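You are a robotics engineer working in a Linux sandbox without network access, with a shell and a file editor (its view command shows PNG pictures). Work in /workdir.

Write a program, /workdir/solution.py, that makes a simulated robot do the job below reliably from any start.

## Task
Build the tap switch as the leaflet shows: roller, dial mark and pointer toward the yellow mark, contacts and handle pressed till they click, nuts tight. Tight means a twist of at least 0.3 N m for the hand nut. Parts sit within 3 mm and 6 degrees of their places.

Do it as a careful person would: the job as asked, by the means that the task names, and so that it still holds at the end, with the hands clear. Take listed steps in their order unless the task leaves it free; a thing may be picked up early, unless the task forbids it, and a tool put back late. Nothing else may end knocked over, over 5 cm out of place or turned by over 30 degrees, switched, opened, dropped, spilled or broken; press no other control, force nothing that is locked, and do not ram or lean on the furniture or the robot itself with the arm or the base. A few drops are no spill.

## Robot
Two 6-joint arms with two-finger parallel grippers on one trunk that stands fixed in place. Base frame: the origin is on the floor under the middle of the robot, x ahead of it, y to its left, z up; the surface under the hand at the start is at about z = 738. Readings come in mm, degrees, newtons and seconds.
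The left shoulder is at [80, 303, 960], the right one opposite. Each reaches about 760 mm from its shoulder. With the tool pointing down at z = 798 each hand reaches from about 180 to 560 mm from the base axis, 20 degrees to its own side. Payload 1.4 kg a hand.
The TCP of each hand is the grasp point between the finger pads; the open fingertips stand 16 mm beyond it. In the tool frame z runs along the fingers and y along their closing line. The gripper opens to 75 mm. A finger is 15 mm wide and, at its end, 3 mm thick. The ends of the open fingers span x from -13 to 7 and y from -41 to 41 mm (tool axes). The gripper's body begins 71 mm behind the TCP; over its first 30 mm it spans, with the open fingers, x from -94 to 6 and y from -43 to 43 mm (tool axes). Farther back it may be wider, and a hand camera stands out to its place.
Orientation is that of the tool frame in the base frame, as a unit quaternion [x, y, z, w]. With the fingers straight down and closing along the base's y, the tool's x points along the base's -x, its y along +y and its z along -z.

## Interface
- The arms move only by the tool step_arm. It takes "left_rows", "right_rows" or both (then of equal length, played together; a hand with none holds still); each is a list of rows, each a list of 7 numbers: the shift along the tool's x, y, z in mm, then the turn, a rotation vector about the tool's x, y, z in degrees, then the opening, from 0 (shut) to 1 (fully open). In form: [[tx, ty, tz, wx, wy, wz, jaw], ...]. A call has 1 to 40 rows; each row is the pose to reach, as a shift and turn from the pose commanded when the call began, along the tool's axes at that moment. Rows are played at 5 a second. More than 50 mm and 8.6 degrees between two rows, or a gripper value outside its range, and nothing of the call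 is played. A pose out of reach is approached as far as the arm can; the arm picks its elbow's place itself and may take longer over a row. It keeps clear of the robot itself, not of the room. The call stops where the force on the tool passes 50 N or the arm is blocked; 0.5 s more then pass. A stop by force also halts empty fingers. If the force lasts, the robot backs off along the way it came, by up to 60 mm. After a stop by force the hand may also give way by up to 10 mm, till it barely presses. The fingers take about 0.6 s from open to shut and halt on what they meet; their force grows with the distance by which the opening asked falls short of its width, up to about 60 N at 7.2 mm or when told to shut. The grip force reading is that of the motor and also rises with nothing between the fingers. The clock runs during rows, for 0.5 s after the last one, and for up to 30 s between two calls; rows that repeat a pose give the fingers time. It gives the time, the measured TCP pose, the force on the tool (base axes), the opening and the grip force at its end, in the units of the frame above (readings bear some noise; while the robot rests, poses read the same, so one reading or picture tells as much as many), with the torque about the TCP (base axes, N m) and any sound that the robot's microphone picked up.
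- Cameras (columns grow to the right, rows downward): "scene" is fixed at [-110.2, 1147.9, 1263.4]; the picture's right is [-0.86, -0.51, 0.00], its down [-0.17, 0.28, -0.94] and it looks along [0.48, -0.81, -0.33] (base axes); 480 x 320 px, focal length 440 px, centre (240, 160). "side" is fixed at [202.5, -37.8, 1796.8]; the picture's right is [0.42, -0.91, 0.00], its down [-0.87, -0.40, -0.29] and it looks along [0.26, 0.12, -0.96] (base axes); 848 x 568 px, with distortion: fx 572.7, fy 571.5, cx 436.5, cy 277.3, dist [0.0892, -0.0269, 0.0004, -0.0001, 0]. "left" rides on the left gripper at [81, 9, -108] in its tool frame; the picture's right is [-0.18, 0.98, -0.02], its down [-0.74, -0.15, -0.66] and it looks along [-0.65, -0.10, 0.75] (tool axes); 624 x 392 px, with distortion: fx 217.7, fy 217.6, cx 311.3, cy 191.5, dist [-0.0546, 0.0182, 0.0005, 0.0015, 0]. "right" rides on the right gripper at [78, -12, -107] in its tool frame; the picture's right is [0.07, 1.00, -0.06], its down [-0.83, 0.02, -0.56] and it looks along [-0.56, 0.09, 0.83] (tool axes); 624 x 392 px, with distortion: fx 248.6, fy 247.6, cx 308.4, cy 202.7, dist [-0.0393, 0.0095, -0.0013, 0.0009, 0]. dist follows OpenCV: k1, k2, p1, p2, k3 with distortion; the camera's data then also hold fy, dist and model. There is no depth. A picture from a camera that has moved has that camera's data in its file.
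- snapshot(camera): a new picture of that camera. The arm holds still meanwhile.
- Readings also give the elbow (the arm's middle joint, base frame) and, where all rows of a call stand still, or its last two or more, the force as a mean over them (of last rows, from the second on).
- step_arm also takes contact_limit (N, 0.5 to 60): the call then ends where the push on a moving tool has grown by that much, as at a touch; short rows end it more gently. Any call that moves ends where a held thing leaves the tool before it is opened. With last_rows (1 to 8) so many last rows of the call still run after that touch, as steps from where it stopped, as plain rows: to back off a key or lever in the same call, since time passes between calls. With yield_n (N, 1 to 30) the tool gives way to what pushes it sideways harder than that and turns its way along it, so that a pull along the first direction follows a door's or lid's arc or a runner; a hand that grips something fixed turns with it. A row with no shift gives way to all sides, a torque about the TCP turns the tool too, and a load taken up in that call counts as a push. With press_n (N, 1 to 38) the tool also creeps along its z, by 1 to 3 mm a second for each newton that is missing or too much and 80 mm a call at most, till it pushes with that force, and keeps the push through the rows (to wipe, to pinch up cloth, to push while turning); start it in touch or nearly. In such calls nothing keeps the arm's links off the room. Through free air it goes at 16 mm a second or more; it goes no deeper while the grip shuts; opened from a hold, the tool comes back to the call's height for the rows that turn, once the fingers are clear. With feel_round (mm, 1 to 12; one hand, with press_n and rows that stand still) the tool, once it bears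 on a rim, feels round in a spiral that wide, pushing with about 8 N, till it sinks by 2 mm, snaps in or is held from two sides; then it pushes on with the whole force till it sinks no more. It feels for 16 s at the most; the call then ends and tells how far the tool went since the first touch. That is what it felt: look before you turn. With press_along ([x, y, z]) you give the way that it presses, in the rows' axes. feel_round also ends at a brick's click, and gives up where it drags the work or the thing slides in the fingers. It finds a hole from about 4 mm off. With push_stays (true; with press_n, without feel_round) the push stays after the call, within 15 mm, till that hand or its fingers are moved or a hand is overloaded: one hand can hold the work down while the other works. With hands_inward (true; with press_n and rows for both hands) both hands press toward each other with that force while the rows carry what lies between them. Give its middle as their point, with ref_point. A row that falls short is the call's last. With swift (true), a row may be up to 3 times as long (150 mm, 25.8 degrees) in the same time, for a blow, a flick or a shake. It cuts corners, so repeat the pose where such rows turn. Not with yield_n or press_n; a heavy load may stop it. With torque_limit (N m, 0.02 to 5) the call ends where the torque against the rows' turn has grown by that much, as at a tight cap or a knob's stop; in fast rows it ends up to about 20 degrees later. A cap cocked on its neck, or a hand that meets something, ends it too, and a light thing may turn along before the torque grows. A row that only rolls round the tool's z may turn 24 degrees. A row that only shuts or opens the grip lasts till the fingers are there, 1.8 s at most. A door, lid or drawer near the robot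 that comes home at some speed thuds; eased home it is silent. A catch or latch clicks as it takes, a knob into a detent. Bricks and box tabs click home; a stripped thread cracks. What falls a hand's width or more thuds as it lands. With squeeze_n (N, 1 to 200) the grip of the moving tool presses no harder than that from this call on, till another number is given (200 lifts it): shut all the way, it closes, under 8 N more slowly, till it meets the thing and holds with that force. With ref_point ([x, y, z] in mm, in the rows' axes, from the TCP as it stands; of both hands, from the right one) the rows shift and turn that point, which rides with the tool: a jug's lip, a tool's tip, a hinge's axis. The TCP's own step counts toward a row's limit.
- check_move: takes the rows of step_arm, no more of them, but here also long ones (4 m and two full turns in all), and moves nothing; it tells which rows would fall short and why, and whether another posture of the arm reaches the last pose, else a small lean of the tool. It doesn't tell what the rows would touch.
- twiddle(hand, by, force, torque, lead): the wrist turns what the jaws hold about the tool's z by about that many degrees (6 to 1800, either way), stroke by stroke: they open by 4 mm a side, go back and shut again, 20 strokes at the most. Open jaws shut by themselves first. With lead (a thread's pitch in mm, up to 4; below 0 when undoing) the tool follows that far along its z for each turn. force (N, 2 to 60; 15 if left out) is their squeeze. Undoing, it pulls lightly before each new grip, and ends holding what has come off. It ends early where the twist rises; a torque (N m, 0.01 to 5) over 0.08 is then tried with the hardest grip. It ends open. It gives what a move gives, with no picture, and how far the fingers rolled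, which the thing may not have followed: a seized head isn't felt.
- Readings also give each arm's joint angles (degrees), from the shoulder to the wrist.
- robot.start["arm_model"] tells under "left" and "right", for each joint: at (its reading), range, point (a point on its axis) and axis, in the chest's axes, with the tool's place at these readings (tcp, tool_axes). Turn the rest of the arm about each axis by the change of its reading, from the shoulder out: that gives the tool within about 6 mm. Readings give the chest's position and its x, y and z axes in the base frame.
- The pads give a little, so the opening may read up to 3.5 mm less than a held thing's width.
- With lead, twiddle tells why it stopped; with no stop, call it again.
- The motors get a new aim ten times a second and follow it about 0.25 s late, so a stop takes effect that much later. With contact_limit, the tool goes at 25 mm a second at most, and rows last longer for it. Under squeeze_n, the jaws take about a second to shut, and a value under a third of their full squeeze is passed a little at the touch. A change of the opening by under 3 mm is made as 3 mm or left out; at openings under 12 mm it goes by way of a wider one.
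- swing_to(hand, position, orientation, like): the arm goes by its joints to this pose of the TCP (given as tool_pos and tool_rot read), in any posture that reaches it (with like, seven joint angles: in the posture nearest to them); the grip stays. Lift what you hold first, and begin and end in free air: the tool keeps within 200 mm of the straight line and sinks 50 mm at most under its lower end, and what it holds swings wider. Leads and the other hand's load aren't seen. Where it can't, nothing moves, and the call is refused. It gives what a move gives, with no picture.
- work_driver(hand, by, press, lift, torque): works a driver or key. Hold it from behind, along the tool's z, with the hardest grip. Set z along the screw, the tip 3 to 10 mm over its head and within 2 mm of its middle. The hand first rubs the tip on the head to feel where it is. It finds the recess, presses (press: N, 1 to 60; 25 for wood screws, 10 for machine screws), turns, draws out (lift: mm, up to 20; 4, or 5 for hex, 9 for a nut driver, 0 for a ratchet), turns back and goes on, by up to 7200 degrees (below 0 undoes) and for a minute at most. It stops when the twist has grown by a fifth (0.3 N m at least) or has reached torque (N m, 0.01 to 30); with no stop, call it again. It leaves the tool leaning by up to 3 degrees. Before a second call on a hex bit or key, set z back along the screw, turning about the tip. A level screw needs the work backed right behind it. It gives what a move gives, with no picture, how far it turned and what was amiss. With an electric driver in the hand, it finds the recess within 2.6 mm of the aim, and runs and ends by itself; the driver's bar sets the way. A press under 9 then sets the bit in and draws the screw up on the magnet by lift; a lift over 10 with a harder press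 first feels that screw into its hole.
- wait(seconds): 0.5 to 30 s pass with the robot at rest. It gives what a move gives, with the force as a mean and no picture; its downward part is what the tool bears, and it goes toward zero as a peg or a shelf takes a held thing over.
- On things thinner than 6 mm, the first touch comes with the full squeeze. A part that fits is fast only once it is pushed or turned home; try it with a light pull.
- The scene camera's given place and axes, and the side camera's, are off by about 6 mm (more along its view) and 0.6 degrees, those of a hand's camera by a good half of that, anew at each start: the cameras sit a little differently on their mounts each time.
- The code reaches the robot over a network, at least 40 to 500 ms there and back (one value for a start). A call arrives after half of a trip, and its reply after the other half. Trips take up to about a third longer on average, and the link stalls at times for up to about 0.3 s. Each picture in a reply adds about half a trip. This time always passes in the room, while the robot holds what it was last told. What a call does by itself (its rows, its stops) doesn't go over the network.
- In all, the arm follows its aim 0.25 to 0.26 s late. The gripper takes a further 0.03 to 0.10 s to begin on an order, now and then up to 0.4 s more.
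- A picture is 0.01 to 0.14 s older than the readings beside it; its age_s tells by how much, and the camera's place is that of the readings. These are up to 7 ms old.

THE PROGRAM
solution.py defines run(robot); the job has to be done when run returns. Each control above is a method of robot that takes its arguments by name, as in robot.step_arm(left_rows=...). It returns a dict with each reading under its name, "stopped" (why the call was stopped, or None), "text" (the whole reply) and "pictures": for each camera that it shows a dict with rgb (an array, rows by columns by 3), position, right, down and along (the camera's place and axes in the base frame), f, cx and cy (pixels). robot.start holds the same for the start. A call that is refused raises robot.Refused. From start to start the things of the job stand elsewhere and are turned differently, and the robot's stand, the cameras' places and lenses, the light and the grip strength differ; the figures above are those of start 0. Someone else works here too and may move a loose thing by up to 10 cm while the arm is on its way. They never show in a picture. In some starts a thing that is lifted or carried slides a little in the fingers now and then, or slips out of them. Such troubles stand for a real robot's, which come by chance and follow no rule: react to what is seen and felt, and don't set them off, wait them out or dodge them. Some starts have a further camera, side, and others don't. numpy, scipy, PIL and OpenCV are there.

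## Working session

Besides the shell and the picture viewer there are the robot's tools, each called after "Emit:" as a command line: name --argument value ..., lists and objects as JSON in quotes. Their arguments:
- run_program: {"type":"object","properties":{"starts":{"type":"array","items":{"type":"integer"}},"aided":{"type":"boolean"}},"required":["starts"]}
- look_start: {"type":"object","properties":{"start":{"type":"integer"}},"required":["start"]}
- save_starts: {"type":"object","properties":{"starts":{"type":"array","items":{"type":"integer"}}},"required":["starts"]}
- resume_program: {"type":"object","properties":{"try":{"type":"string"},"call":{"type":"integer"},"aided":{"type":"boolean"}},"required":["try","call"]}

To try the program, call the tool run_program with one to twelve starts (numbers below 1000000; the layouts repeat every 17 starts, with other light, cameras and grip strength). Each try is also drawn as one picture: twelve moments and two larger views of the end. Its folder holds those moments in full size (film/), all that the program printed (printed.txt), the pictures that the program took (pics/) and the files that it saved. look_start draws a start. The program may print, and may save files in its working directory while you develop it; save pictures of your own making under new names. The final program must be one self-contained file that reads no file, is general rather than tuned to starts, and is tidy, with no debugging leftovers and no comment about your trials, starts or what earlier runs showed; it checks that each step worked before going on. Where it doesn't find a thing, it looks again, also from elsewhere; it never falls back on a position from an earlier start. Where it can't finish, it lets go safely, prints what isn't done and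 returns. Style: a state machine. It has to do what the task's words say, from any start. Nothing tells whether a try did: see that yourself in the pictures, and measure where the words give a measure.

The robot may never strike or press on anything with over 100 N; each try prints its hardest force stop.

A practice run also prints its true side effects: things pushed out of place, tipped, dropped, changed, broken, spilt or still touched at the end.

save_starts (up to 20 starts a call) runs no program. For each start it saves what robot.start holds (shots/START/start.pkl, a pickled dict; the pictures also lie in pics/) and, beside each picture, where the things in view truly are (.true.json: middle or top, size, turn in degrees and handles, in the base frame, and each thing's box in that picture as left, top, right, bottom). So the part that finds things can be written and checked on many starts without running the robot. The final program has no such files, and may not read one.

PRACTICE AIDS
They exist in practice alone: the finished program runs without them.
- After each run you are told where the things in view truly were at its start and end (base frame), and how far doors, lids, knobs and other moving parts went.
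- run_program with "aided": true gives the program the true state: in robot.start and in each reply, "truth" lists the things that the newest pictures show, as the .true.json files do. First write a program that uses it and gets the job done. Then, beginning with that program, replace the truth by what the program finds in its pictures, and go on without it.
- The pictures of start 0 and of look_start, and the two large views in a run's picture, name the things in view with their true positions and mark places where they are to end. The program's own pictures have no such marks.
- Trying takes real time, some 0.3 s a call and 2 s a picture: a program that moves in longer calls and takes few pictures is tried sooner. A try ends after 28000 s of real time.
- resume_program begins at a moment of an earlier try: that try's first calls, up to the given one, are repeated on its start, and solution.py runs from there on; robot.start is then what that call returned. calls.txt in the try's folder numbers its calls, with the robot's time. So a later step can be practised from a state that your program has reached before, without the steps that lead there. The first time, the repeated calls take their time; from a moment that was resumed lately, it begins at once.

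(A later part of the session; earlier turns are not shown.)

```bash
cd /workdir && wc -l src/*.py && cat build.sh && cat dev/wrap.py
```

```text
   84 src/a_geometry.py
  116 src/b_shapes.py
   41 src/c_kinematics.py
  181 src/d_view.py
  158 src/e_arm.py
  112 src/f_parts.py
   82 src/g_scene.py
  141 src/h_bench.py
  193 src/i_plan.py
  312 src/j_job.py
 1420 total
#!/bin/bash
# build.sh [extra python lines...]  |  build.sh final
cd /workdir
if [ "$1" = final ]; then cat src/*.py | grep -v '^ *note(' > solution.py
else cat src/*.py dev/wrap.py > solution.py; for l in "$@"; do echo "$l" >> solution.py; done; fi
python3 -c "compile(open('solution.py').read(),'s','exec')" && wc -l solution.py


# ---- dev wrapper
import pickle,time,traceback,os
np.set_printoptions(precision=1,suppress=True,linewidth=250,legacy='1.25')
cv2.setNumThreads(1)
LOG=open('notes.txt','w');TXT=open('texts.txt','w');NOW=dict(t=0,n=0,pic=0,truth=[])
def _fmt(x): return '%.1f'%x if isinstance(x,(float,np.floating)) else str(x)
def note(*a,view=None,items=(),job=None,loud=0):
    s='%d %.0fs '%(NOW['n'],NOW['t'])+' '.join(map(_fmt,a))
    if view is not None:
        NOW['pic']+=1;os.makedirs('ov',exist_ok=True);s+=' [ov%d]'%NOW['pic']
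        im=cv2.resize(np.clip(view.rgb*190,0,255).astype(np.uint8)[:,:,::-1],None,fx=2,fy=2,interpolation=cv2.INTER_CUBIC)
        for sh,T in items:
            for p in Outline(view,sh,T).pixels: cv2.circle(im,tuple(np.round((p*2+.5)*8).astype(int).tolist()),5,(0,255,0),-1,cv2.LINE_AA,3)
        cv2.imwrite('ov/%d.jpg'%NOW['pic'],im[::-1,::-1])
    print(s,file=LOG,flush=True)
    if job is not None and a[1]=='PLAN':
        os.makedirs('st',exist_ok=True);r=job.router;job.router=None
        st=dict(errors=[x.errors for x in job.arms],eyes=[x.eye for x in job.arms],cal=(job.bench.calibration.scale,job.bench.calibration.table,job.bench.calibration.stands,[(s[0].hand,*s[1:]) for s in job.bench.calibration.sightings]),base=job.bench.base.pose,parts=[(p.kind.name,p.pose,p.seat) for p in job.bench.parts],fix=[T for _,T in job.bench.fixtures],arm=job.arm.hand,jaws=[x.jaw for x in job.arms],last=NOW['last'])
        pickle.dump(st,open('st/%d.pkl'%NOW['n'],'wb'));job.router=r
        if STOP(job): raise SystemExit
_print=print
def print(*a,**k):
    if 'file' not in k: note('PRINT',*a)
    _print(*a,**k)
class Proxy:
    def __init__(s,r): s._r=r;s.start=r.start;s.Refused=r.Refused
    def __getattr__(s,n):
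        def call(**k):
            NOW['n']+=1;r=getattr(s._r,n)(**k);NOW['t']=r.get('time_s',NOW['t'])
            if n!='snapshot':
                NOW['last']={a:b for a,b in r.items() if a!='pictures'}
                skip=('left_','right_','chest','time_s','truth')
                _print(NOW['n'],NOW['t'],n,{a:(len(b) if 'rows' in a else np.round(b,2) if isinstance(b,list) else b) for a,b in k.items()},r.get('stopped'),' | '.join(l for l in r['text'].split('\n') if not l.startswith(skip)),{a:b for a,b in r.items() if not a.startswith(skip) and a not in('text','pictures','stopped')},file=TXT,flush=True)
            return r
        return call
RESUME=None
STOP=lambda job:False
def run(robot):
    t0=time.process_time()
    try:
        if RESUME:
            st=pickle.load(open('/workdir/runs/%s/st/%d.pkl'%RESUME,'rb'));px=Proxy(robot);NOW['n']=RESUME[1]
            px.start={**px.wait(seconds=.5),'pictures':{h:px.snapshot(camera=h)['pictures'][h] for h in HANDS}}
            job=Job(px);B=job.bench;C=B.calibration;A=dict(zip(HANDS,job.arms))
            for a,e,y,j in zip(job.arms,st['errors'],st['eyes'],st['jaws']): a.errors,a.eye,a.jaw=e,y,j
            C.scale,C.table,C.stands,sg=st['cal'];C.sightings=[(A[s[0]],*s[1:]) for s in sg];B.kinds.rescale(C.scale);K={k.name:k for k in B.kinds.order}
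            B.base=Part(B.kinds.base,st['base']);B.parts=[Part(K[n],T,s) for n,T,s in st['parts']];B.fixtures=[(STAND,T) for T in st['fix']];job.arm=A[st['arm']]
            job.run(State.PLAN)
        else: Job(Proxy(robot)).run()
    except SystemExit: pass
    except Exception: print(traceback.format_exc()[-900:])
    import resource
    note('cpu',time.process_time()-t0,'MB',resource.getrusage(0).ru_maxrss//1024)
```

```bash
cd /workdir && cat src/a_geometry.py src/b_shapes.py src/c_kinematics.py src/d_view.py
```

```text
import contextlib
import itertools
from dataclasses import dataclass
from enum import Enum, auto
from functools import lru_cache

import cv2
import numpy as np
from scipy.optimize import least_squares
from scipy.spatial import ConvexHull
from scipy.spatial.transform import Rotation

HANDS = ("left", "right")


# ---------------------------------------------------------------- poses (4 x 4, mm, degrees)

def rot(axis, degrees):
    """Turn about the x, y or z axis; an array of angles gives a stack of poses."""
    a = np.radians(degrees)
    i, j = {"x": (1, 2), "y": (2, 0), "z": (0, 1)}[axis]
    T = np.zeros(np.shape(a) + (4, 4)) + np.eye(4)
    T[..., i, i] = T[..., j, j] = np.cos(a)
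    T[..., j, i], T[..., i, j] = np.sin(a), -np.sin(a)
    return T


def shift(x=0.0, y=0.0, z=0.0):
    xyz = np.stack(np.broadcast_arrays(x, y, z), -1)
    T = np.zeros(xyz.shape[:-1] + (4, 4)) + np.eye(4)
    T[..., :3, 3] = xyz
    return T


def pose(position, R):
    T = np.eye(4)
    T[:3, :3], T[:3, 3] = R, position
    return T


def inverse(T):
    return np.linalg.inv(T)


def apply(T, points):
    """Points (n x 3) through one pose or a stack of poses."""
    return np.asarray(points, float) @ np.swapaxes(T[..., :3, :3], -1, -2) + T[..., None, :3, 3]


def point(T, p):
    return T[..., :3, :3] @ np.asarray(p, float) + T[..., :3, 3]


def nudged(T, d):
    """T shifted by d[:3] and turned about its own origin by the rotation vector d[3:]."""
    return pose(T[:3, 3] + d[:3], cv2.Rodrigues(np.radians(d[3:6]))[0] @ T[:3, :3])


def difference(A, B):
    """The d for which nudged(B, d) is A; also for stacks."""
    R = A[..., :3, :3] @ np.swapaxes(B[..., :3, :3], -1, -2)
    return np.concatenate([A[..., :3, 3] - B[..., :3, 3], Rotation.from_matrix(R).as_rotvec(degrees=True)], -1)


def heading(v):
    v = np.asarray(v)
    return np.degrees(np.arctan2(v[..., 1], v[..., 0]))


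def wrap(degrees, period=360.0):
    return (degrees + period / 2) % period - period / 2


def length(v):
    return np.linalg.norm(v, axis=-1)


def unit(v):
    return v / np.maximum(length(v), 1e-9)[..., None]


def between(A, B, count):
    """Poses in even steps from A (left out) to B."""
    return np.array([nudged(A, difference(B, A) * (i + 1) / count) for i in range(count)])

# ---------------------------------------------------------------- shapes

# How the inside of a contour differs from its outside, as weights on red, green and blue.
LIGHT, DARK, WARM, GOLD, ANY = range(5)
TONES = np.array([[1, 0, 0], [0, -1, 0], [1, 0, -1], [0.2, 0.55, -1], [0, 0, 0]], np.float32)


def circle(r, z, x=0.0, y=0.0, n=40):
    a = np.arange(n) * 2 * np.pi / n
    return np.column_stack([x + r * np.cos(a), y + r * np.sin(a), np.full(n, z)])


def flat(corners, z):
    return np.column_stack([corners, np.full(len(corners), z)]).astype(float)


def rectangle(x0, x1, y0, y1):
    return [(x0, y0), (x1, y0), (x1, y1), (x0, y1)]


class Solid:
    """A convex piece. Its outline is looked for in pictures if it has a tone."""

    def __init__(self, corners, tone=None, rough=None):
        self.corners, self.tone = np.asarray(corners, float), tone
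        self.rough = self.corners if rough is None else rough
        self.planes = np.unique(ConvexHull(self.rough).equations.round(5), axis=0)
        self.middle = (self.corners.min(0) + self.corners.max(0)) / 2
        self.radius = length(self.corners - self.middle).max()

    def skin(self, step):
        """Points about a step apart on the surface."""
        n = int(4 * self.radius / step) + 1
        mix = np.array([(i, j, n - i - j) for i in range(n + 1) for j in range(n + 1 - i)]) / n
        points = np.vstack([self.corners, *(mix @ self.corners[ConvexHull(self.corners).simplices])])
        return points[np.unique(np.round(points / step), axis=0, return_index=True)[1]]

    def hides(self, points, eye, margin):
        """Whether the lines from the points to the eye pass through the piece, grown by the margin."""
        at = points @ self.planes[:, :3].T + self.planes[:, 3] - margin
        rate = (eye - points) @ self.planes[:, :3].T + 1e-9
        enter = np.where(rate < 0, -at / rate, 0).max(1)
        leave = np.where(rate > 0, -at / rate, 1).min(1)
        return np.maximum(enter, 0) < np.minimum(leave, 1)

    def silhouette(self, eye):
        """The corners that outline the piece, counter-clockwise as the eye sees them."""
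        w = unit(eye - self.middle)
        u = unit(np.cross([0.36, 0.8, 0.48], w))
        rays = (self.corners - eye) @ np.array([u, np.cross(w, u), -w]).T
        seen = (1000 * rays[:, :2] / np.maximum(rays[:, 2:], 1)).astype(np.float32)
        return self.corners[cv2.convexHull(seen, returnPoints=False)[:, 0]]


def turned(profile, tone=None, x=0.0, y=0.0):
    """A round piece from (radius, height) pairs."""
    fine, rough = (np.vstack([circle(r, z, x, y, n) for r, z in profile]) for n in (40, 14))
    return Solid(fine, tone, rough)


def prism(corners, z0, z1, tone=None):
    return Solid(np.vstack([flat(corners, z0), flat(corners, z1)]), tone)


def along_loop(loop, step):
    """Evenly spaced points of a closed line, and its direction at each."""
    sides = np.roll(loop, -1, 0) - loop
    ends = np.cumsum(length(sides))
    count = max(6, int(ends[-1] / step))
    way = (np.arange(count) + 0.5) * ends[-1] / count
    i = np.searchsorted(ends, way)
    tangents = unit(sides[i])
    return loop[i] + sides[i] - tangents * (ends[i] - way)[:, None], tangents


class Shape:
    """Convex pieces, and marks on their level faces as (loop, tone, side): side 1 faces up, -1 down."""

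    def __init__(self, solids, marks=()):
        self.solids, self.marks = list(solids), list(marks)
        self.corners = np.vstack([s.corners for s in self.solids])
        self.middle = (self.corners.min(0) + self.corners.max(0)) / 2
        self.radius = length(self.corners - self.middle).max()

    def scaled(self, scale):
        return Shape([Solid(scale * s.corners, s.tone, scale * s.rough) for s in self.solids],
                     [(scale * loop, tone, side) for loop, tone, side in self.marks])

    def skin(self, step):
        return np.vstack([s.skin(step) for s in self.solids])

    def hides(self, points, eye, margin):
        if not np.any(length(np.cross(unit(points - eye), self.middle - eye)) < self.radius + margin):
            return np.zeros(len(points), bool)
        return np.any([s.hides(points, eye, margin) for s in self.solids], 0)

    def contours(self, eye, step):
        """Points, directions and tones of the contours that the eye can see."""
        loops = [(s.silhouette(eye), s.tone, i) for i, s in enumerate(self.solids) if s.tone is not None]
        loops += [(loop[::side], tone, -1) for loop, tone, side in self.marks
                  if side * unit(eye - loop[0])[2] > 0.2]
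        samples = [along_loop(loop, step) for loop, _, _ in loops]
        points, tangents = (np.vstack(column) for column in zip(*samples))
        counts = [len(p) for p, _ in samples]
        tones, owner = (np.repeat([loop[k] for loop in loops], counts) for k in (1, 2))
        lifted = points + 0.6 * unit(eye - points)
        seen = np.ones(len(points), bool)
        for i, solid in enumerate(self.solids):
            near = length(np.cross(unit(points - eye), solid.middle - eye)) < solid.radius
            near = np.flatnonzero(near & seen & (owner != i))
            alike = (tones[near] == solid.tone) & (owner[near] >= 0)
            start = np.where(alike[:, None], 2 * points[near] - eye, lifted[near])
            seen[near] = ~solid.hides(start, eye, 0.0)
        return points[seen], tangents[seen], tones[seen]



# ---------------------------------------------------------------- kinematics

DOWN = rot("y", 180)
JOINT_AXES = "zyyyzx"
LINKS = [shift(20) @ rot("y", -90), shift(264), shift(245, 0, 60), shift(74), shift(), shift(166.3, 0, -44) @ rot("y", 90)]
JOINT_LOW = np.array([-145.0, -88, 42, -88, -88, -118])  # with a straighter elbow the readings are unreliable
JOINT_HIGH = np.array([145.0, 118, 175, 88, 88, 118])
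STIFFNESS = np.array([80.0, 80, 80, 40, 10, 10]) * 1000 * np.pi / 180  # N mm per degree


def chain(root, joints):
    """The frames of the six joints and of the tool."""
    frames = [root + np.zeros(np.shape(joints)[:-1] + (4, 4))]
    for i, (axis, link) in enumerate(zip(JOINT_AXES, LINKS)):
        frames.append(frames[-1] @ rot(axis, np.asarray(joints)[..., i]) @ link)
    return frames


def levers(frames, p):
    """Torque on each joint (N mm) from one newton at the point p."""
    axes = np.array([frame[:3, "xyz".index(axis)] for frame, axis in zip(frames, JOINT_AXES)])
    return np.cross(axes, p - np.array(frames)[:6, :3, 3])


def solve_joints(root, T):
    """Joint angles for tool poses; for a pose that is too far the elbow comes out straight."""
    T = inverse(root) @ T
    wrist = point(T, (-44, 0, -166.3))
    azimuth = heading(wrist)
    local = rot("z", -azimuth) @ T
    z = local[..., :3, 2]
    yaw, pitch = np.degrees(np.arcsin(np.clip(z[..., 1], -1, 1))), np.arctan2(-z[..., 2], z[..., 0])
    roll = heading((rot("z", -yaw) @ rot("y", -np.degrees(pitch)) @ local)[..., 1:3, 1])
    out, up = length(wrist[..., :2]) - 20 - 74 * np.cos(pitch), wrist[..., 2] + 74 * np.sin(pitch)
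    upper, fore, crank = 264, np.hypot(245, 60), np.arctan2(60, 245)
    bend = np.arccos(np.clip((out ** 2 + up ** 2 - upper ** 2 - fore ** 2) / (2 * upper * fore), -1, 1))
    shoulder = np.arctan2(out, up) - np.arctan2(fore * np.sin(bend), upper + fore * np.cos(bend))
    elbow = bend + crank
    return np.stack([azimuth, *np.degrees([shoulder, elbow, pitch + np.pi / 2 - shoulder - elbow]), yaw, roll], -1)

# ---------------------------------------------------------------- pictures

class View:
    """A picture, with its colours scaled so that the table is white, and the pose of its camera."""

    def __init__(self, picture):
        self.rgb = picture["rgb"].astype(np.float32)
        self.size = np.array(self.rgb.shape[1::-1])
        self.focal = np.array([picture["f"], picture.get("fy", picture["f"])])
        self.centre = np.array([picture["cx"], picture["cy"]]) - 0.5
        self.dist = np.array(picture.get("dist", np.zeros(5)), float)
        axes = np.array([picture["right"], picture["down"], picture["along"]]).T
        self.pose = pose(picture["position"], Rotation.from_matrix(axes).as_matrix())
        self.free = np.ones(self.rgb.shape[:2], np.uint8)

    def project(self, points):
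        """Pixels of points in the camera's frame."""
        depth = np.maximum(points[..., 2], 0.4 * length(points[..., :2]) + 1e-6)
        x, y = points[..., 0] / depth, points[..., 1] / depth
        k1, k2, p1, p2, k3 = self.dist
        r = x * x + y * y
        gain = 1 + r * (k1 + r * (k2 + r * k3))
        bent = [x * gain + 2 * p1 * x * y + p2 * (r + 2 * x * x), y * gain + p1 * (r + 2 * y * y) + 2 * p2 * x * y]
        return np.stack(bent, -1) * self.focal + self.centre

    def pixels(self, points):
        return self.project(apply(inverse(self.pose), points))

    def on_level(self, pixels, z):
        """Where the rays of the pixels meet the level z."""
        ideal = (np.asarray(pixels, float).reshape(-1, 1, 2) - self.centre) / self.focal
        rays = flat(cv2.undistortPoints(ideal, np.eye(3), self.dist)[:, 0], 1) @ self.pose[:3, :3].T
        return self.pose[:3, 3] + rays * ((z - self.pose[2, 3]) / np.minimum(rays[:, 2], -1e-3))[:, None]

    def shows(self, pixels):
        inside = np.all((pixels > 2) & (pixels < self.size - 3), -1)
        u, v = np.moveaxis(np.clip(np.round(pixels), 0, self.size - 1).astype(int), -1, 0)
        return inside & (self.free[v, u] > 0)

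    def stencil(self, shape, T, grow):
        """The pixels that a shape covers."""
        mask, T = np.zeros_like(self.free), inverse(self.pose) @ T
        eye = inverse(T)[:3, 3]
        for solid in shape.solids:
            if point(T, solid.middle)[2] > 0:
                outline = self.project(apply(T, along_loop(solid.silhouette(eye), 2.0)[0]))
                cv2.fillPoly(mask, [np.round(outline).astype(np.int32)], 1)
        return cv2.dilate(mask, cv2.getStructuringElement(cv2.MORPH_ELLIPSE, (2 * grow + 1,) * 2))

    def balance(self, table):
        grid = np.mgrid[4:self.size[0]:8, 4:self.size[1]:8].reshape(2, -1).T
        grid = grid[self.shows(grid)]
        x, y, _ = self.on_level(grid, table).T
        on_table = (x > 200) & (x < 680) & (abs(y) < 470)
        grid = grid[on_table] if on_table.sum() > 50 else grid
        colours = self.rgb[grid[:, 1], grid[:, 0]]
        order = np.argsort(colours.min(1))
        self.rgb /= np.maximum(np.median(colours[order[len(order) // 2:len(order) * 9 // 10]], 0), 20)

    def sample(self, pixels):
        grid = pixels.astype(np.float32).reshape(len(pixels), -1, 2)
        colours = cv2.remap(self.rgb, grid, None, cv2.INTER_LINEAR, borderMode=cv2.BORDER_REPLICATE)
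        return colours.reshape(pixels.shape[:-1] + (3,))


# How clearly (0 to 1) colours stand out from the table in one way or another.

def warm(colours):
    return np.clip(5 * (colours[..., 0] - colours[..., 2]) / (colours[..., 0] + 0.15) - 0.8, 0, 1)


def dark(colours):
    return np.clip(3 * (0.68 - colours.max(-1)), 0, 1) * (1 - warm(colours))


def dim(colours):
    return np.clip(2 * (1.1 - colours.max(-1)), 0, 1)


def warm_or_dark(colours):
    return warm(colours) + dark(colours)


class Outline:
    """The contours of a shape as they should appear in a view, less what the screens (shape, pose) hide."""

    def __init__(self, view, shape, T, screens=(), most=1000, spacing=2.5):
        self.view = view
        eye = point(inverse(T), view.pose[:3, 3])
        points, tangents, tones = shape.contours(eye, spacing * length(eye - shape.middle) / view.focal[0])
        seen = view.shows(view.pixels(apply(T, points)))
        for screen, S in screens:
            back = inverse(S)
            seen[seen] = ~screen.hides(apply(back @ T, points[seen]), point(back, view.pose[:3, 3]), 1.2)
        self.share, seen = seen.mean(), np.flatnonzero(seen)[::1 + seen.sum() // most]
        self.points, self.tangents, self.tones = points[seen], tangents[seen], tones[seen]
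        self.place(T)

    def place(self, T):
        self.pixels = self.view.pixels(apply(T, self.points))
        self.ways = unit(self.view.pixels(apply(T, self.points + 0.1 * self.tangents)) - self.pixels)
        self.normals = self.ways[:, ::-1] * [-1, 1]

    def contrast(self, steps):
        """Steps of colour from outside to inside (... x points x 3), measured by each point's tone."""
        return np.where(self.tones == ANY, 0.6 * length(steps), (steps * TONES[self.tones]).sum(-1))

    def edges(self, reach):
        """For each point, how far outward its edge lies in the picture and how clear it is (0 to 1)."""
        steps = np.arange(-reach - 1.5, reach + 1.6, 0.5)
        line = self.pixels + steps[:, None, None] * self.normals
        colours = self.view.sample(line + 0.8 * self.ways) + self.view.sample(line - 0.8 * self.ways)
        drop = self.contrast((colours[:-4] + colours[1:-3] - colours[3:-1] - colours[4:]) / 3).T
        before, at, after = drop[:, :-2], drop[:, 1:-1], drop[:, 2:]
        steps = steps[3:-3]
        peaks = np.where((at >= before) & (at > after), np.maximum(at, 0), 0)
        best = np.argmax(np.sqrt(peaks) * np.exp(-0.5 * (steps / reach) ** 2), 1)
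        before, at, after, peak = (a[np.arange(len(best)), best] for a in (before, at, after, peaks))
        fine = np.clip(0.25 * (before - after) / np.minimum(before - 2 * at + after, -1e-6), -0.25, 0.25)
        return steps[best] + fine, peak ** 2 / (peak ** 2 + 0.05 ** 2)

    def slopes(self, spots):
        """The contrast across the contours and along them, with the points put on these pixels."""
        across, along = (self.contrast(self.view.sample(spots - 1.5 * d) - self.view.sample(spots + 1.5 * d))
                         for d in (self.normals, self.ways))
        return np.maximum(across, 0), abs(along)

    def best_slide(self, reach):
        """The slide across the picture with which the contours meet the most edges, and that share."""
        steps = np.arange(-reach, reach + 1, 1 if reach < 6 else 2)
        slides = np.stack(np.meshgrid(steps, steps), -1).reshape(-1, 2)
        spots = self.pixels + slides[:, None]
        across, along = self.slopes(spots)
        scores = (across / (across + along + 0.06) * self.view.shows(spots)).mean(1)
        best = np.argmax(scores * (1 - 0.05 * (length(slides) / max(reach, 1)) ** 2))
        return slides[best], scores[best]


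@dataclass
class Fit:
    pose: np.ndarray
    doubt: np.ndarray  # covariance of a nudge to the pose
    score: float = 0.0  # share of the visible contours that were found
    share: float = 0.0  # share of the contours that are visible


def spread(*deviations):
    return np.diag(np.square(deviations)).astype(float)


def fit(view, shape, T, doubt, screens=(), slide=0, reaches=(4, 2.5, 1.5)):
    """Nudges a pose, as far as the doubt allows, till the shape's contours lie on the picture's edges."""
    camera = inverse(view.pose)
    prior = np.eye(6 + len(TONES)) / 0.25 ** 2
    prior[:6, :6] = inverse(doubt)
    values = np.zeros(len(prior))  # the nudge, then the pixels by which each tone's contours swell

    def rates(outline):
        moved = np.array([camera @ nudged(T, values[:6] + d) for d in 0.01 * np.eye(6)])
        return np.moveaxis(view.project(apply(moved, outline.points)) - outline.pixels, 0, -1) / 0.01

    for reach in (0,) * bool(slide) + tuple(reaches):
        outline = Outline(view, shape, nudged(T, values), screens, 1000 if reach else 150)
        if len(outline.points) < 8:
            return Fit(T, doubt)
        if not reach:
            A, b = rates(outline).reshape(-1, 6), np.tile(outline.best_slide(slide)[0], len(outline.points))
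            values[:6] = np.linalg.solve(A.T @ A + prior[:6, :6] * len(b) / 8, A.T @ b)
        for _ in range(3 * bool(reach)):
            outline.place(nudged(T, values))
            offsets, clear = outline.edges(reach)
            offsets -= values[6 + outline.tones]
            A = np.column_stack([np.einsum("nk,nkv->nv", outline.normals, rates(outline)),
                                 np.eye(len(TONES))[outline.tones]])
            weights = clear / (1 + (offsets / (0.55 * reach)) ** 2) ** 2 / (0.6 * reach) ** 2
            covariance = inverse(A.T @ (A * weights[:, None]) + prior)
            values += covariance @ (A.T @ (weights * offsets) - prior @ values)
    across, along = outline.slopes(outline.pixels + offsets[:, None] * outline.normals)
    score = np.mean(clear * (abs(offsets) < 1.1) * (along < 0.55 * across + 0.015))
    return Fit(nudged(T, values), covariance[:6, :6], float(score), outline.share)
```

```bash
cd /workdir && cat src/e_arm.py src/f_parts.py
```

```text
# ---------------------------------------------------------------- an arm

FULL_OPENING = 75.0
PINCH = np.array([0.0, 0.0, 11.0])  # where the pads hold, in the tool's frame
FRICTION_LAG = np.array([0.1, 0.28, 0.08, 0.1, 0.12, 0.12])  # degrees by which a moving joint trails
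# How far the mount, the joints and the tool tend to be, and may be, from where the motors reckon them.
ERROR_MEAN = np.r_[0, 0, 0, 0, -1.1, 0, 0, 1.75, 0, 0, 0, 0, 1.3, 0, -0.3, 0, -0.1, 0]
ERROR_SPREAD = np.r_[6, 6, 4, 0.4, 0.5, 0.5, 0.3, 0.5, 0.6, 3, 2, 2.5, 1, 0.8, 1.5, 0.25, 0.25, 0.25]


class Setback(Exception):
    """A step did not work and has to be planned anew."""


@lru_cache(64)
def gripper(width):
    heel, knuckle, root = (-67.9, 2.1, -58), (5.8, 7.5, -12.5), (6.1, 2.1, -53.4)
    tip = [(5.6, 0.1, 14.5), (-7, 0.1, 14.3), (5.6, 2.8, 14.5), knuckle, root, heel]
    back = [(5.8, 1, -12.5), knuckle, (6.1, 24.4, -53.4), root, (-30, 6, -58)]
    fingers = [Solid((np.array(piece) + (0, width / 2, 0)) * (1, side, 1), DARK)
               for side in (1, -1) for piece in (tip, back)]
    span = width / 2 + 28
    return Shape(fingers + [prism(rectangle(-30, 9, -span, span), -75, -51), prism(rectangle(-94, -30, -span, span), -75, -56),
                            prism(rectangle(-94, 9, -45, 45), -101, -64), turned([(32, -101), (32, -140)], x=-44)])


class Arm:
    """An arm with its camera. Poses are true ones; `errors` tells how the motors' readings differ from them."""

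    def __init__(self, robot, hand):
        self.robot, self.hand, self.side = robot, hand, 1 if hand == "left" else -1
        self.mount = shift(*robot.start["chest position"]) @ shift(60, 300 * self.side)
        self.errors = ERROR_MEAN
        self.take(robot.start)
        self.aim, self.jaw = self.reading, FULL_OPENING
        self.adrift = True  # the robot's own aim may differ from self.aim
        self.eye = inverse(self.reading) @ View(robot.start["pictures"][hand]).pose

    def take(self, reply):
        q, side = reply[f"{self.hand}_joint angles"], self.side
        self.joints = np.array([-side * q[0], q[1], q[3], q[4], side * (q[5] - 90), -side * q[6]])
        turn = Rotation.from_quat(reply[f"{self.hand}_tool_rot"]).as_matrix()
        self.reading = pose(reply[f"{self.hand}_tool_pos"], turn)
        self.rounding = inverse(chain(self.mount, self.joints)[-1]) @ self.reading
        self.width = reply[f"{self.hand}_width"]
        return reply

    def forward(self, joints, errors):
        return chain(nudged(self.mount, errors[:6]), joints + errors[6:12])[-1] @ nudged(np.eye(4), errors[12:])

    @property
    def pose(self):
        return self.forward(self.joints, self.errors) @ self.rounding

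    def solve(self, T):
        """Motor angles for tool poses, and how many degrees they keep from their limits (below 0: out of reach)."""
        flange = T @ inverse(nudged(np.eye(4), self.errors[12:]))
        true = solve_joints(nudged(self.mount, self.errors[:6]), flange)
        joints = true - self.errors[6:12]
        return joints, np.minimum(np.minimum(true, joints) - JOINT_LOW, JOINT_HIGH - joints).min(-1)

    @lru_cache(64)
    def cloud(self, width, step=16):
        """Points on the gripper and its camera."""
        camera = Solid(self.eye[:3, 3] + 20 * unit(np.array(list(itertools.product((-1, 0, 1), repeat=3)))))
        solids = gripper(min(width, FULL_OPENING)).solids[:-1] + [camera]
        return np.vstack([solid.skin(step if solid.tone else 1.5 * step) for solid in solids])

    def play(self, aims, **options):
        """Commands poses, as the motors reckon them, one row each; steps that are too long are divided."""
        rows = [self.aim]
        for aim in aims:
            step = difference(aim, rows[-1])
            rows += list(between(rows[-1], aim, int(max(length(step[:3]) / 48, length(step[3:]) / 8.4)) + 1))
        for i in range(1, len(rows), 40):
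            batch = np.array(rows[i:i + 40])
            steps = difference(inverse(self.aim) @ batch, np.eye(4))
            table = np.column_stack([steps, np.full(len(steps), self.jaw / FULL_OPENING)]).round(4).tolist()
            reply = self.take(self.robot.step_arm(**{f"{self.hand}_rows": table}, **options))
            fell_short = "out of reach" in reply["text"]
            self.adrift = (self.adrift and not reply["stopped"]) or fell_short or "press_n" in options
            self.aim = self.reading if reply["stopped"] or fell_short or "press_n" in options else batch[-1]
            if fell_short:
                raise Setback(f"the {self.hand} arm fell short of its aim")
            if reply["stopped"]:
                break
        return reply

    def follow(self, poses, force=(0, 0, 0), trim=0.0, **options):
        """Moves through poses, leading the soft joints so that the tool also exerts the force (N)."""
        targets = self.solve(np.array(poses))[0]
        aims, before, lead = [], self.joints, np.zeros(6)
        for joints, push in zip(targets, np.broadcast_to(force, (len(targets), 3))):
            frames = chain(self.mount, joints)
            lead = np.clip(lead + 2 * (joints - before), -FRICTION_LAG, FRICTION_LAG)
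            aims.append(joints + lead + trim + levers(frames, point(frames[-1], PINCH)) @ push / STIFFNESS)
            before = joints
        return self.play(chain(self.mount, np.clip(aims, JOINT_LOW, JOINT_HIGH))[-1], **options)

    def line(self, T, speed=100, **options):
        """Moves straight to a pose at so many mm a second."""
        count = int(length(T[:3, 3] - self.pose[:3, 3]) * 5 / speed) + 1
        return self.follow([*between(self.pose, T, count), T], **options)

    def travel(self, T, relief, load=(), clearance=22):
        """Moves to a pose, rising only as far as the things on the way demand. The load is points on the tool."""
        self.relax()
        start, end = self.solve(self.pose)[0], np.clip(self.solve(T)[0], JOINT_LOW, JOINT_HIGH)
        count = int(max(abs(end - start).max() / 7, length(T[:3, 3] - self.pose[:3, 3]) / 35)) + 2
        way = self.forward(np.linspace(start, end, count), self.errors)
        cloud = np.vstack([self.cloud(round(max(self.jaw, self.width))), np.reshape(load, (-1, 3))])
        needed = np.pad(np.maximum(clearance - relief.gap(apply(way, cloud), 20), 0), 1, "edge")
        way = shift(z=np.max([needed[:-2], needed[1:-1], needed[2:]], 0)) @ way
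        up, down = (int(length(A[:3, 3] - B[:3, 3]) / 22) + 1 for A, B in ((self.pose, way[0]), (way[-1], T)))
        reply = self.follow([*between(self.pose, way[0], up), *way, *between(way[-1], T, down + 1), T])
        if reply["stopped"]:
            raise Setback(f"the {self.hand} arm was stopped: {reply['stopped']}")

    def settle(self, T, tolerance, tries=4):
        """Corrects what friction has left between the tool and a pose."""
        trim = np.zeros(6)
        for _ in range(tries):
            if length((T[:3, 3] - self.pose[:3, 3]) / tolerance) < 1:
                break
            trim += 0.5 * (self.solve(T)[0] - self.solve(self.pose)[0])
            self.follow([T], trim=np.clip(trim, -1.5, 1.5))

    def relax(self):
        """Commands the present pose outright, so that the aim is known again after the robot has moved by itself."""
        if self.adrift:
            self.aim, turn = self.reading, Rotation.from_matrix(self.reading[:3, :3]).as_quat()
            with contextlib.suppress(self.robot.Refused):
                self.take(self.robot.swing_to(hand=self.hand, position=self.aim[:3, 3].tolist(), orientation=turn.tolist()))
                self.adrift = False

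    def grip(self, opening, **options):
        self.jaw = min(opening, FULL_OPENING)
        return self.play([self.aim] * 2, **options)

    def look(self, table):
        view = View(self.robot.snapshot(camera=self.hand)["pictures"][self.hand])
        view.arm, view.joints, view.rounding = self, self.joints, self.rounding
        view.pose = self.pose @ self.eye
        view.free = 1 - view.stencil(gripper(round(self.width)), self.pose, 2)
        view.balance(table)
        return view

    def find_eye(self, table):
        """Finds the camera's true place on the hand from the fingers' outline."""
        self.grip(50)
        view = self.look(table)
        view.free[:] = 1
        found = fit(view, gripper(self.width), self.pose, spread(4, 4, 4, 0.35, 0.35, 0.35), (), 22, (6, 4, 2.5, 1.5))
        if found.score > 0.5:
            self.eye = inverse(found.pose) @ view.pose
        return found.score > 0.5


# ---------------------------------------------------------------- the parts
# A part's frame has its origin at the foot of its bore, z up and its mark toward -y. That of the base lies on its
# top face. Sizes are nominal; the catalogue scales them.

BASE_HEIGHT, STAND_HEIGHT = 27.5, 14.0
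PINS, STUDS = circle(36, 0, n=6), circle(74, 0, n=2)
X, Y, Z = np.eye(3)
ALONG_X, ALONG_Y, ALONG_Z = rot("z", 90), np.eye(4), rot("x", 90)  # lines along which the jaws close
UPRIGHT, LYING, UPSIDE_DOWN = rot("x", [0, 90, 180])
TURNS = np.arange(0, 360, 15)
STAND = Shape([prism(rectangle(-36, 36, -45, 45), -STAND_HEIGHT, 0)])  # what the dial plate first lies on


def base_shape():
    solids = [prism(rectangle(-90, 90, -62.5, 62.5), -7.5, 0, WARM), prism(rectangle(-95, 95, -67.5, 67.5), -27.5, -7.5),
              turned([(3.5, 0), (3.5, 18.8), (2.9, 19.8)])]
    solids += [turned([(4, 0), (4, 63.5), (3.6, 64.5)], ANY, x) for x in STUDS[:, 0]]
    solids += [turned([(2.5, 0), (2.5, 12.1), (1.7, 13.1)], None, x, y) for x, y, _ in PINS]
    loops = [flat([(-12.6, -60.4), (12.6, -60.4), (0, -41.6)], 0.2), circle(2.9, 19.8)]
    loops += [circle(4.05, 1.35, x, y) for x, y in rectangle(-80, 80, -53, 53)]
    for x, y, _ in PINS:
        loops += [circle(8.2, 0.3, x, y), circle(1.7, 13.1, x, y), circle(1.4, 0.7, 1.55 * x, 1.55 * y)]
    return Shape(solids, [(loop, LIGHT, 1) for loop in loops])


def contact_shape():
    return Shape([turned([(6.2, 0), (6.8, 0.7), (6.8, 21.5), (5.1, 23.7)], GOLD)], [(circle(2.8, -0.1), DARK, -1)])


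def rotor_shape():
    return Shape([turned([(8.2, 0), (8.2, 24.2)], WARM), prism(rectangle(-7.5, 7.5, -27.4, 7.6), 24.2, 29.3, WARM),
                  turned([(12.8, 0.3), (12.8, 21.5)], WARM, 0, -21.4), turned([(6.05, 29.3), (6.05, 55.5)], WARM),
                  prism(rectangle(-4.05, 4.05, -4.05, 4.05), 55.5, 66.5, ANY)])


def spacer_shape():
    return Shape([turned([(10.9, 0), (10.9, 43.3)], ANY)],
                 [(circle(10.9, 43.4), ANY, 1), (circle(4.5, 43.4), DARK, 1), (circle(4.5, -0.1), DARK, -1)])


def plate_shape():
    half = np.vstack([flat([(39, -17.9), (90, -17.9), (90, 17.9), (39, 17.9)], 8.05), circle(43, 8.05, n=120)[9:52]])
    marks = [(np.vstack([half, half * [-1, -1, 1]]), ANY, 1), (flat([(-13, -40.4), (13, -40.4), (0, -19)], 8), GOLD, 1)]
    marks += [(circle(r, 8, x), DARK, 1) for r, x in ((4.9, -74), (7.2, 0), (4.9, 74))]
    return Shape([turned([(43, 0), (43, 8)]), prism(rectangle(-90, 90, -17.9, 17.9), 0, 8)], marks)


def nut_shape():
    return Shape([turned([(13, 0), (14.3, 1), (14.3, 16.3), (13, 17.6)], DARK)],
                 [(circle(r, z), tone, side) for r, tone in ((6, LIGHT), (4, DARK)) for z, side in ((17.7, 1), (-0.1, -1))])


def handle_shape():
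    outlines = rectangle(-7.4, 7.4, 11, 31.9), rectangle(-11, 11, -11, 11), [(-11, -11), (11, -11), (1.9, -28.4), (-1.9, -28.4)]
    return Shape([prism(outline, 0, 24.2, DARK) for outline in outlines],
                 [(flat([(0, -27.2), (6.8, -3.9), (-6.8, -3.9)], 24.4), LIGHT, 1)])


@dataclass(eq=False)
class Kind:
    name: str
    model: Shape
    spot: tuple  # colour, place and radius of the patch that it is noticed by
    postures: list  # how it can rest, the usual way first
    pinches: list  # place, closing line, width and drawback of each way to hold it
    places: list = ()  # where it belongs on the base
    lead_in: float = 0.0  # how far above its place it meets its pin
    is_round: bool = False

    def rescale(self, scale):
        self.shape, self.entry = self.model.scaled(scale), scale * self.lead_in
        self.colour, self.patch, self.patch_radius = self.spot[0], scale * np.array(self.spot[1]), scale * self.spot[2]
        self.rests = [shift(z=R[2, 3] - apply(R, self.shape.corners)[:, 2].min()) @ R for R in self.postures]
        self.seats = [shift(*scale * np.array(place)) for place in self.places]
        self.skin = self.shape.skin(3 + self.shape.radius / 12)
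        grasps = [(shift(*scale * np.array(place)) @ line @ rot("z", flip) @ rot("y", pitch) @ shift(*-PINCH),
                   scale * width, drawback)
                  for place, line, width, drawback in self.pinches for flip in (0, 180) for pitch in TURNS]
        self.grasps, self.widths, self.drawbacks = (np.array(column) for column in zip(*grasps))

    def twins(self, T):
        """The poses that can't be told from T."""
        return T @ rot("z", TURNS if self.is_round and abs(T[2, 2]) > 0.9 else [0])


class Catalogue:
    def __init__(self):
        lines = rot("z", range(0, 180, 30))
        self.base = Kind("base", base_shape(), (warm_or_dark, (0, 0, 0), 78), [UPRIGHT],
                         [(stud + 48 * Z, line, 8, 0) for stud in STUDS for line in lines])
        self.contact = Kind("contact", contact_shape(), (warm, (0, 0, 12), 7), [LYING, UPRIGHT, UPSIDE_DOWN],
                            [((0, 0, 16), ALONG_X, 14, 0), ((0, 0, 8), ALONG_X, 14, 1.2), ((0, 0, 12), ALONG_Z, 24, 0.6)],
                            PINS, 13.1, is_round=True)
        self.rotor = Kind("rotor", rotor_shape(), (warm, (0, -16, 14), 14),
                          [UPRIGHT, rot("y", 90) @ rot("z", -10), rot("y", -90) @ rot("z", 10)],
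                          [((0, 0, 44), line, 12, 0) for line in lines], [(0, 0, 0)], 24)
        self.spacer = Kind("spacer", spacer_shape(), (dim, (0, 0, 43), 4.5), [UPRIGHT, LYING],
                           [((0, 0, 30), ALONG_X, 22, 0)], STUDS, 64.5, is_round=True)
        self.plate = Kind("dial plate", plate_shape(), (warm, (0, -33, 8), 8), [shift(z=STAND_HEIGHT), UPRIGHT],
                          [((x, 0, 4), ALONG_Y, 36, abs(x) / 50 - 1) for x in (-72, -52, 52, 72)], [(0, 0, 44)], 23)
        self.nut = Kind("hand nut", nut_shape(), (dark, (0, 0, 10), 14), [UPRIGHT, LYING],
                        [((0, 0, 10), ALONG_X, 28, 0)], STUDS + 52 * Z, 12.5, is_round=True)
        self.handle = Kind("handle", handle_shape(), (dark, (0, 6, 12), 18), [UPRIGHT, *rot("y", [90, -90])],
                           [((0, 0, 12), ALONG_X, 22, 0), ((0, 1.7, 12), ALONG_Y, 60, 1.2)], [(0, 0, 56)], 11)
        self.order = [self.contact, self.rotor, self.spacer, self.plate, self.nut, self.handle]
        self.rescale(1.0)

    def rescale(self, scale):
        for kind in [self.base, *self.order]:
            kind.rescale(scale)
```

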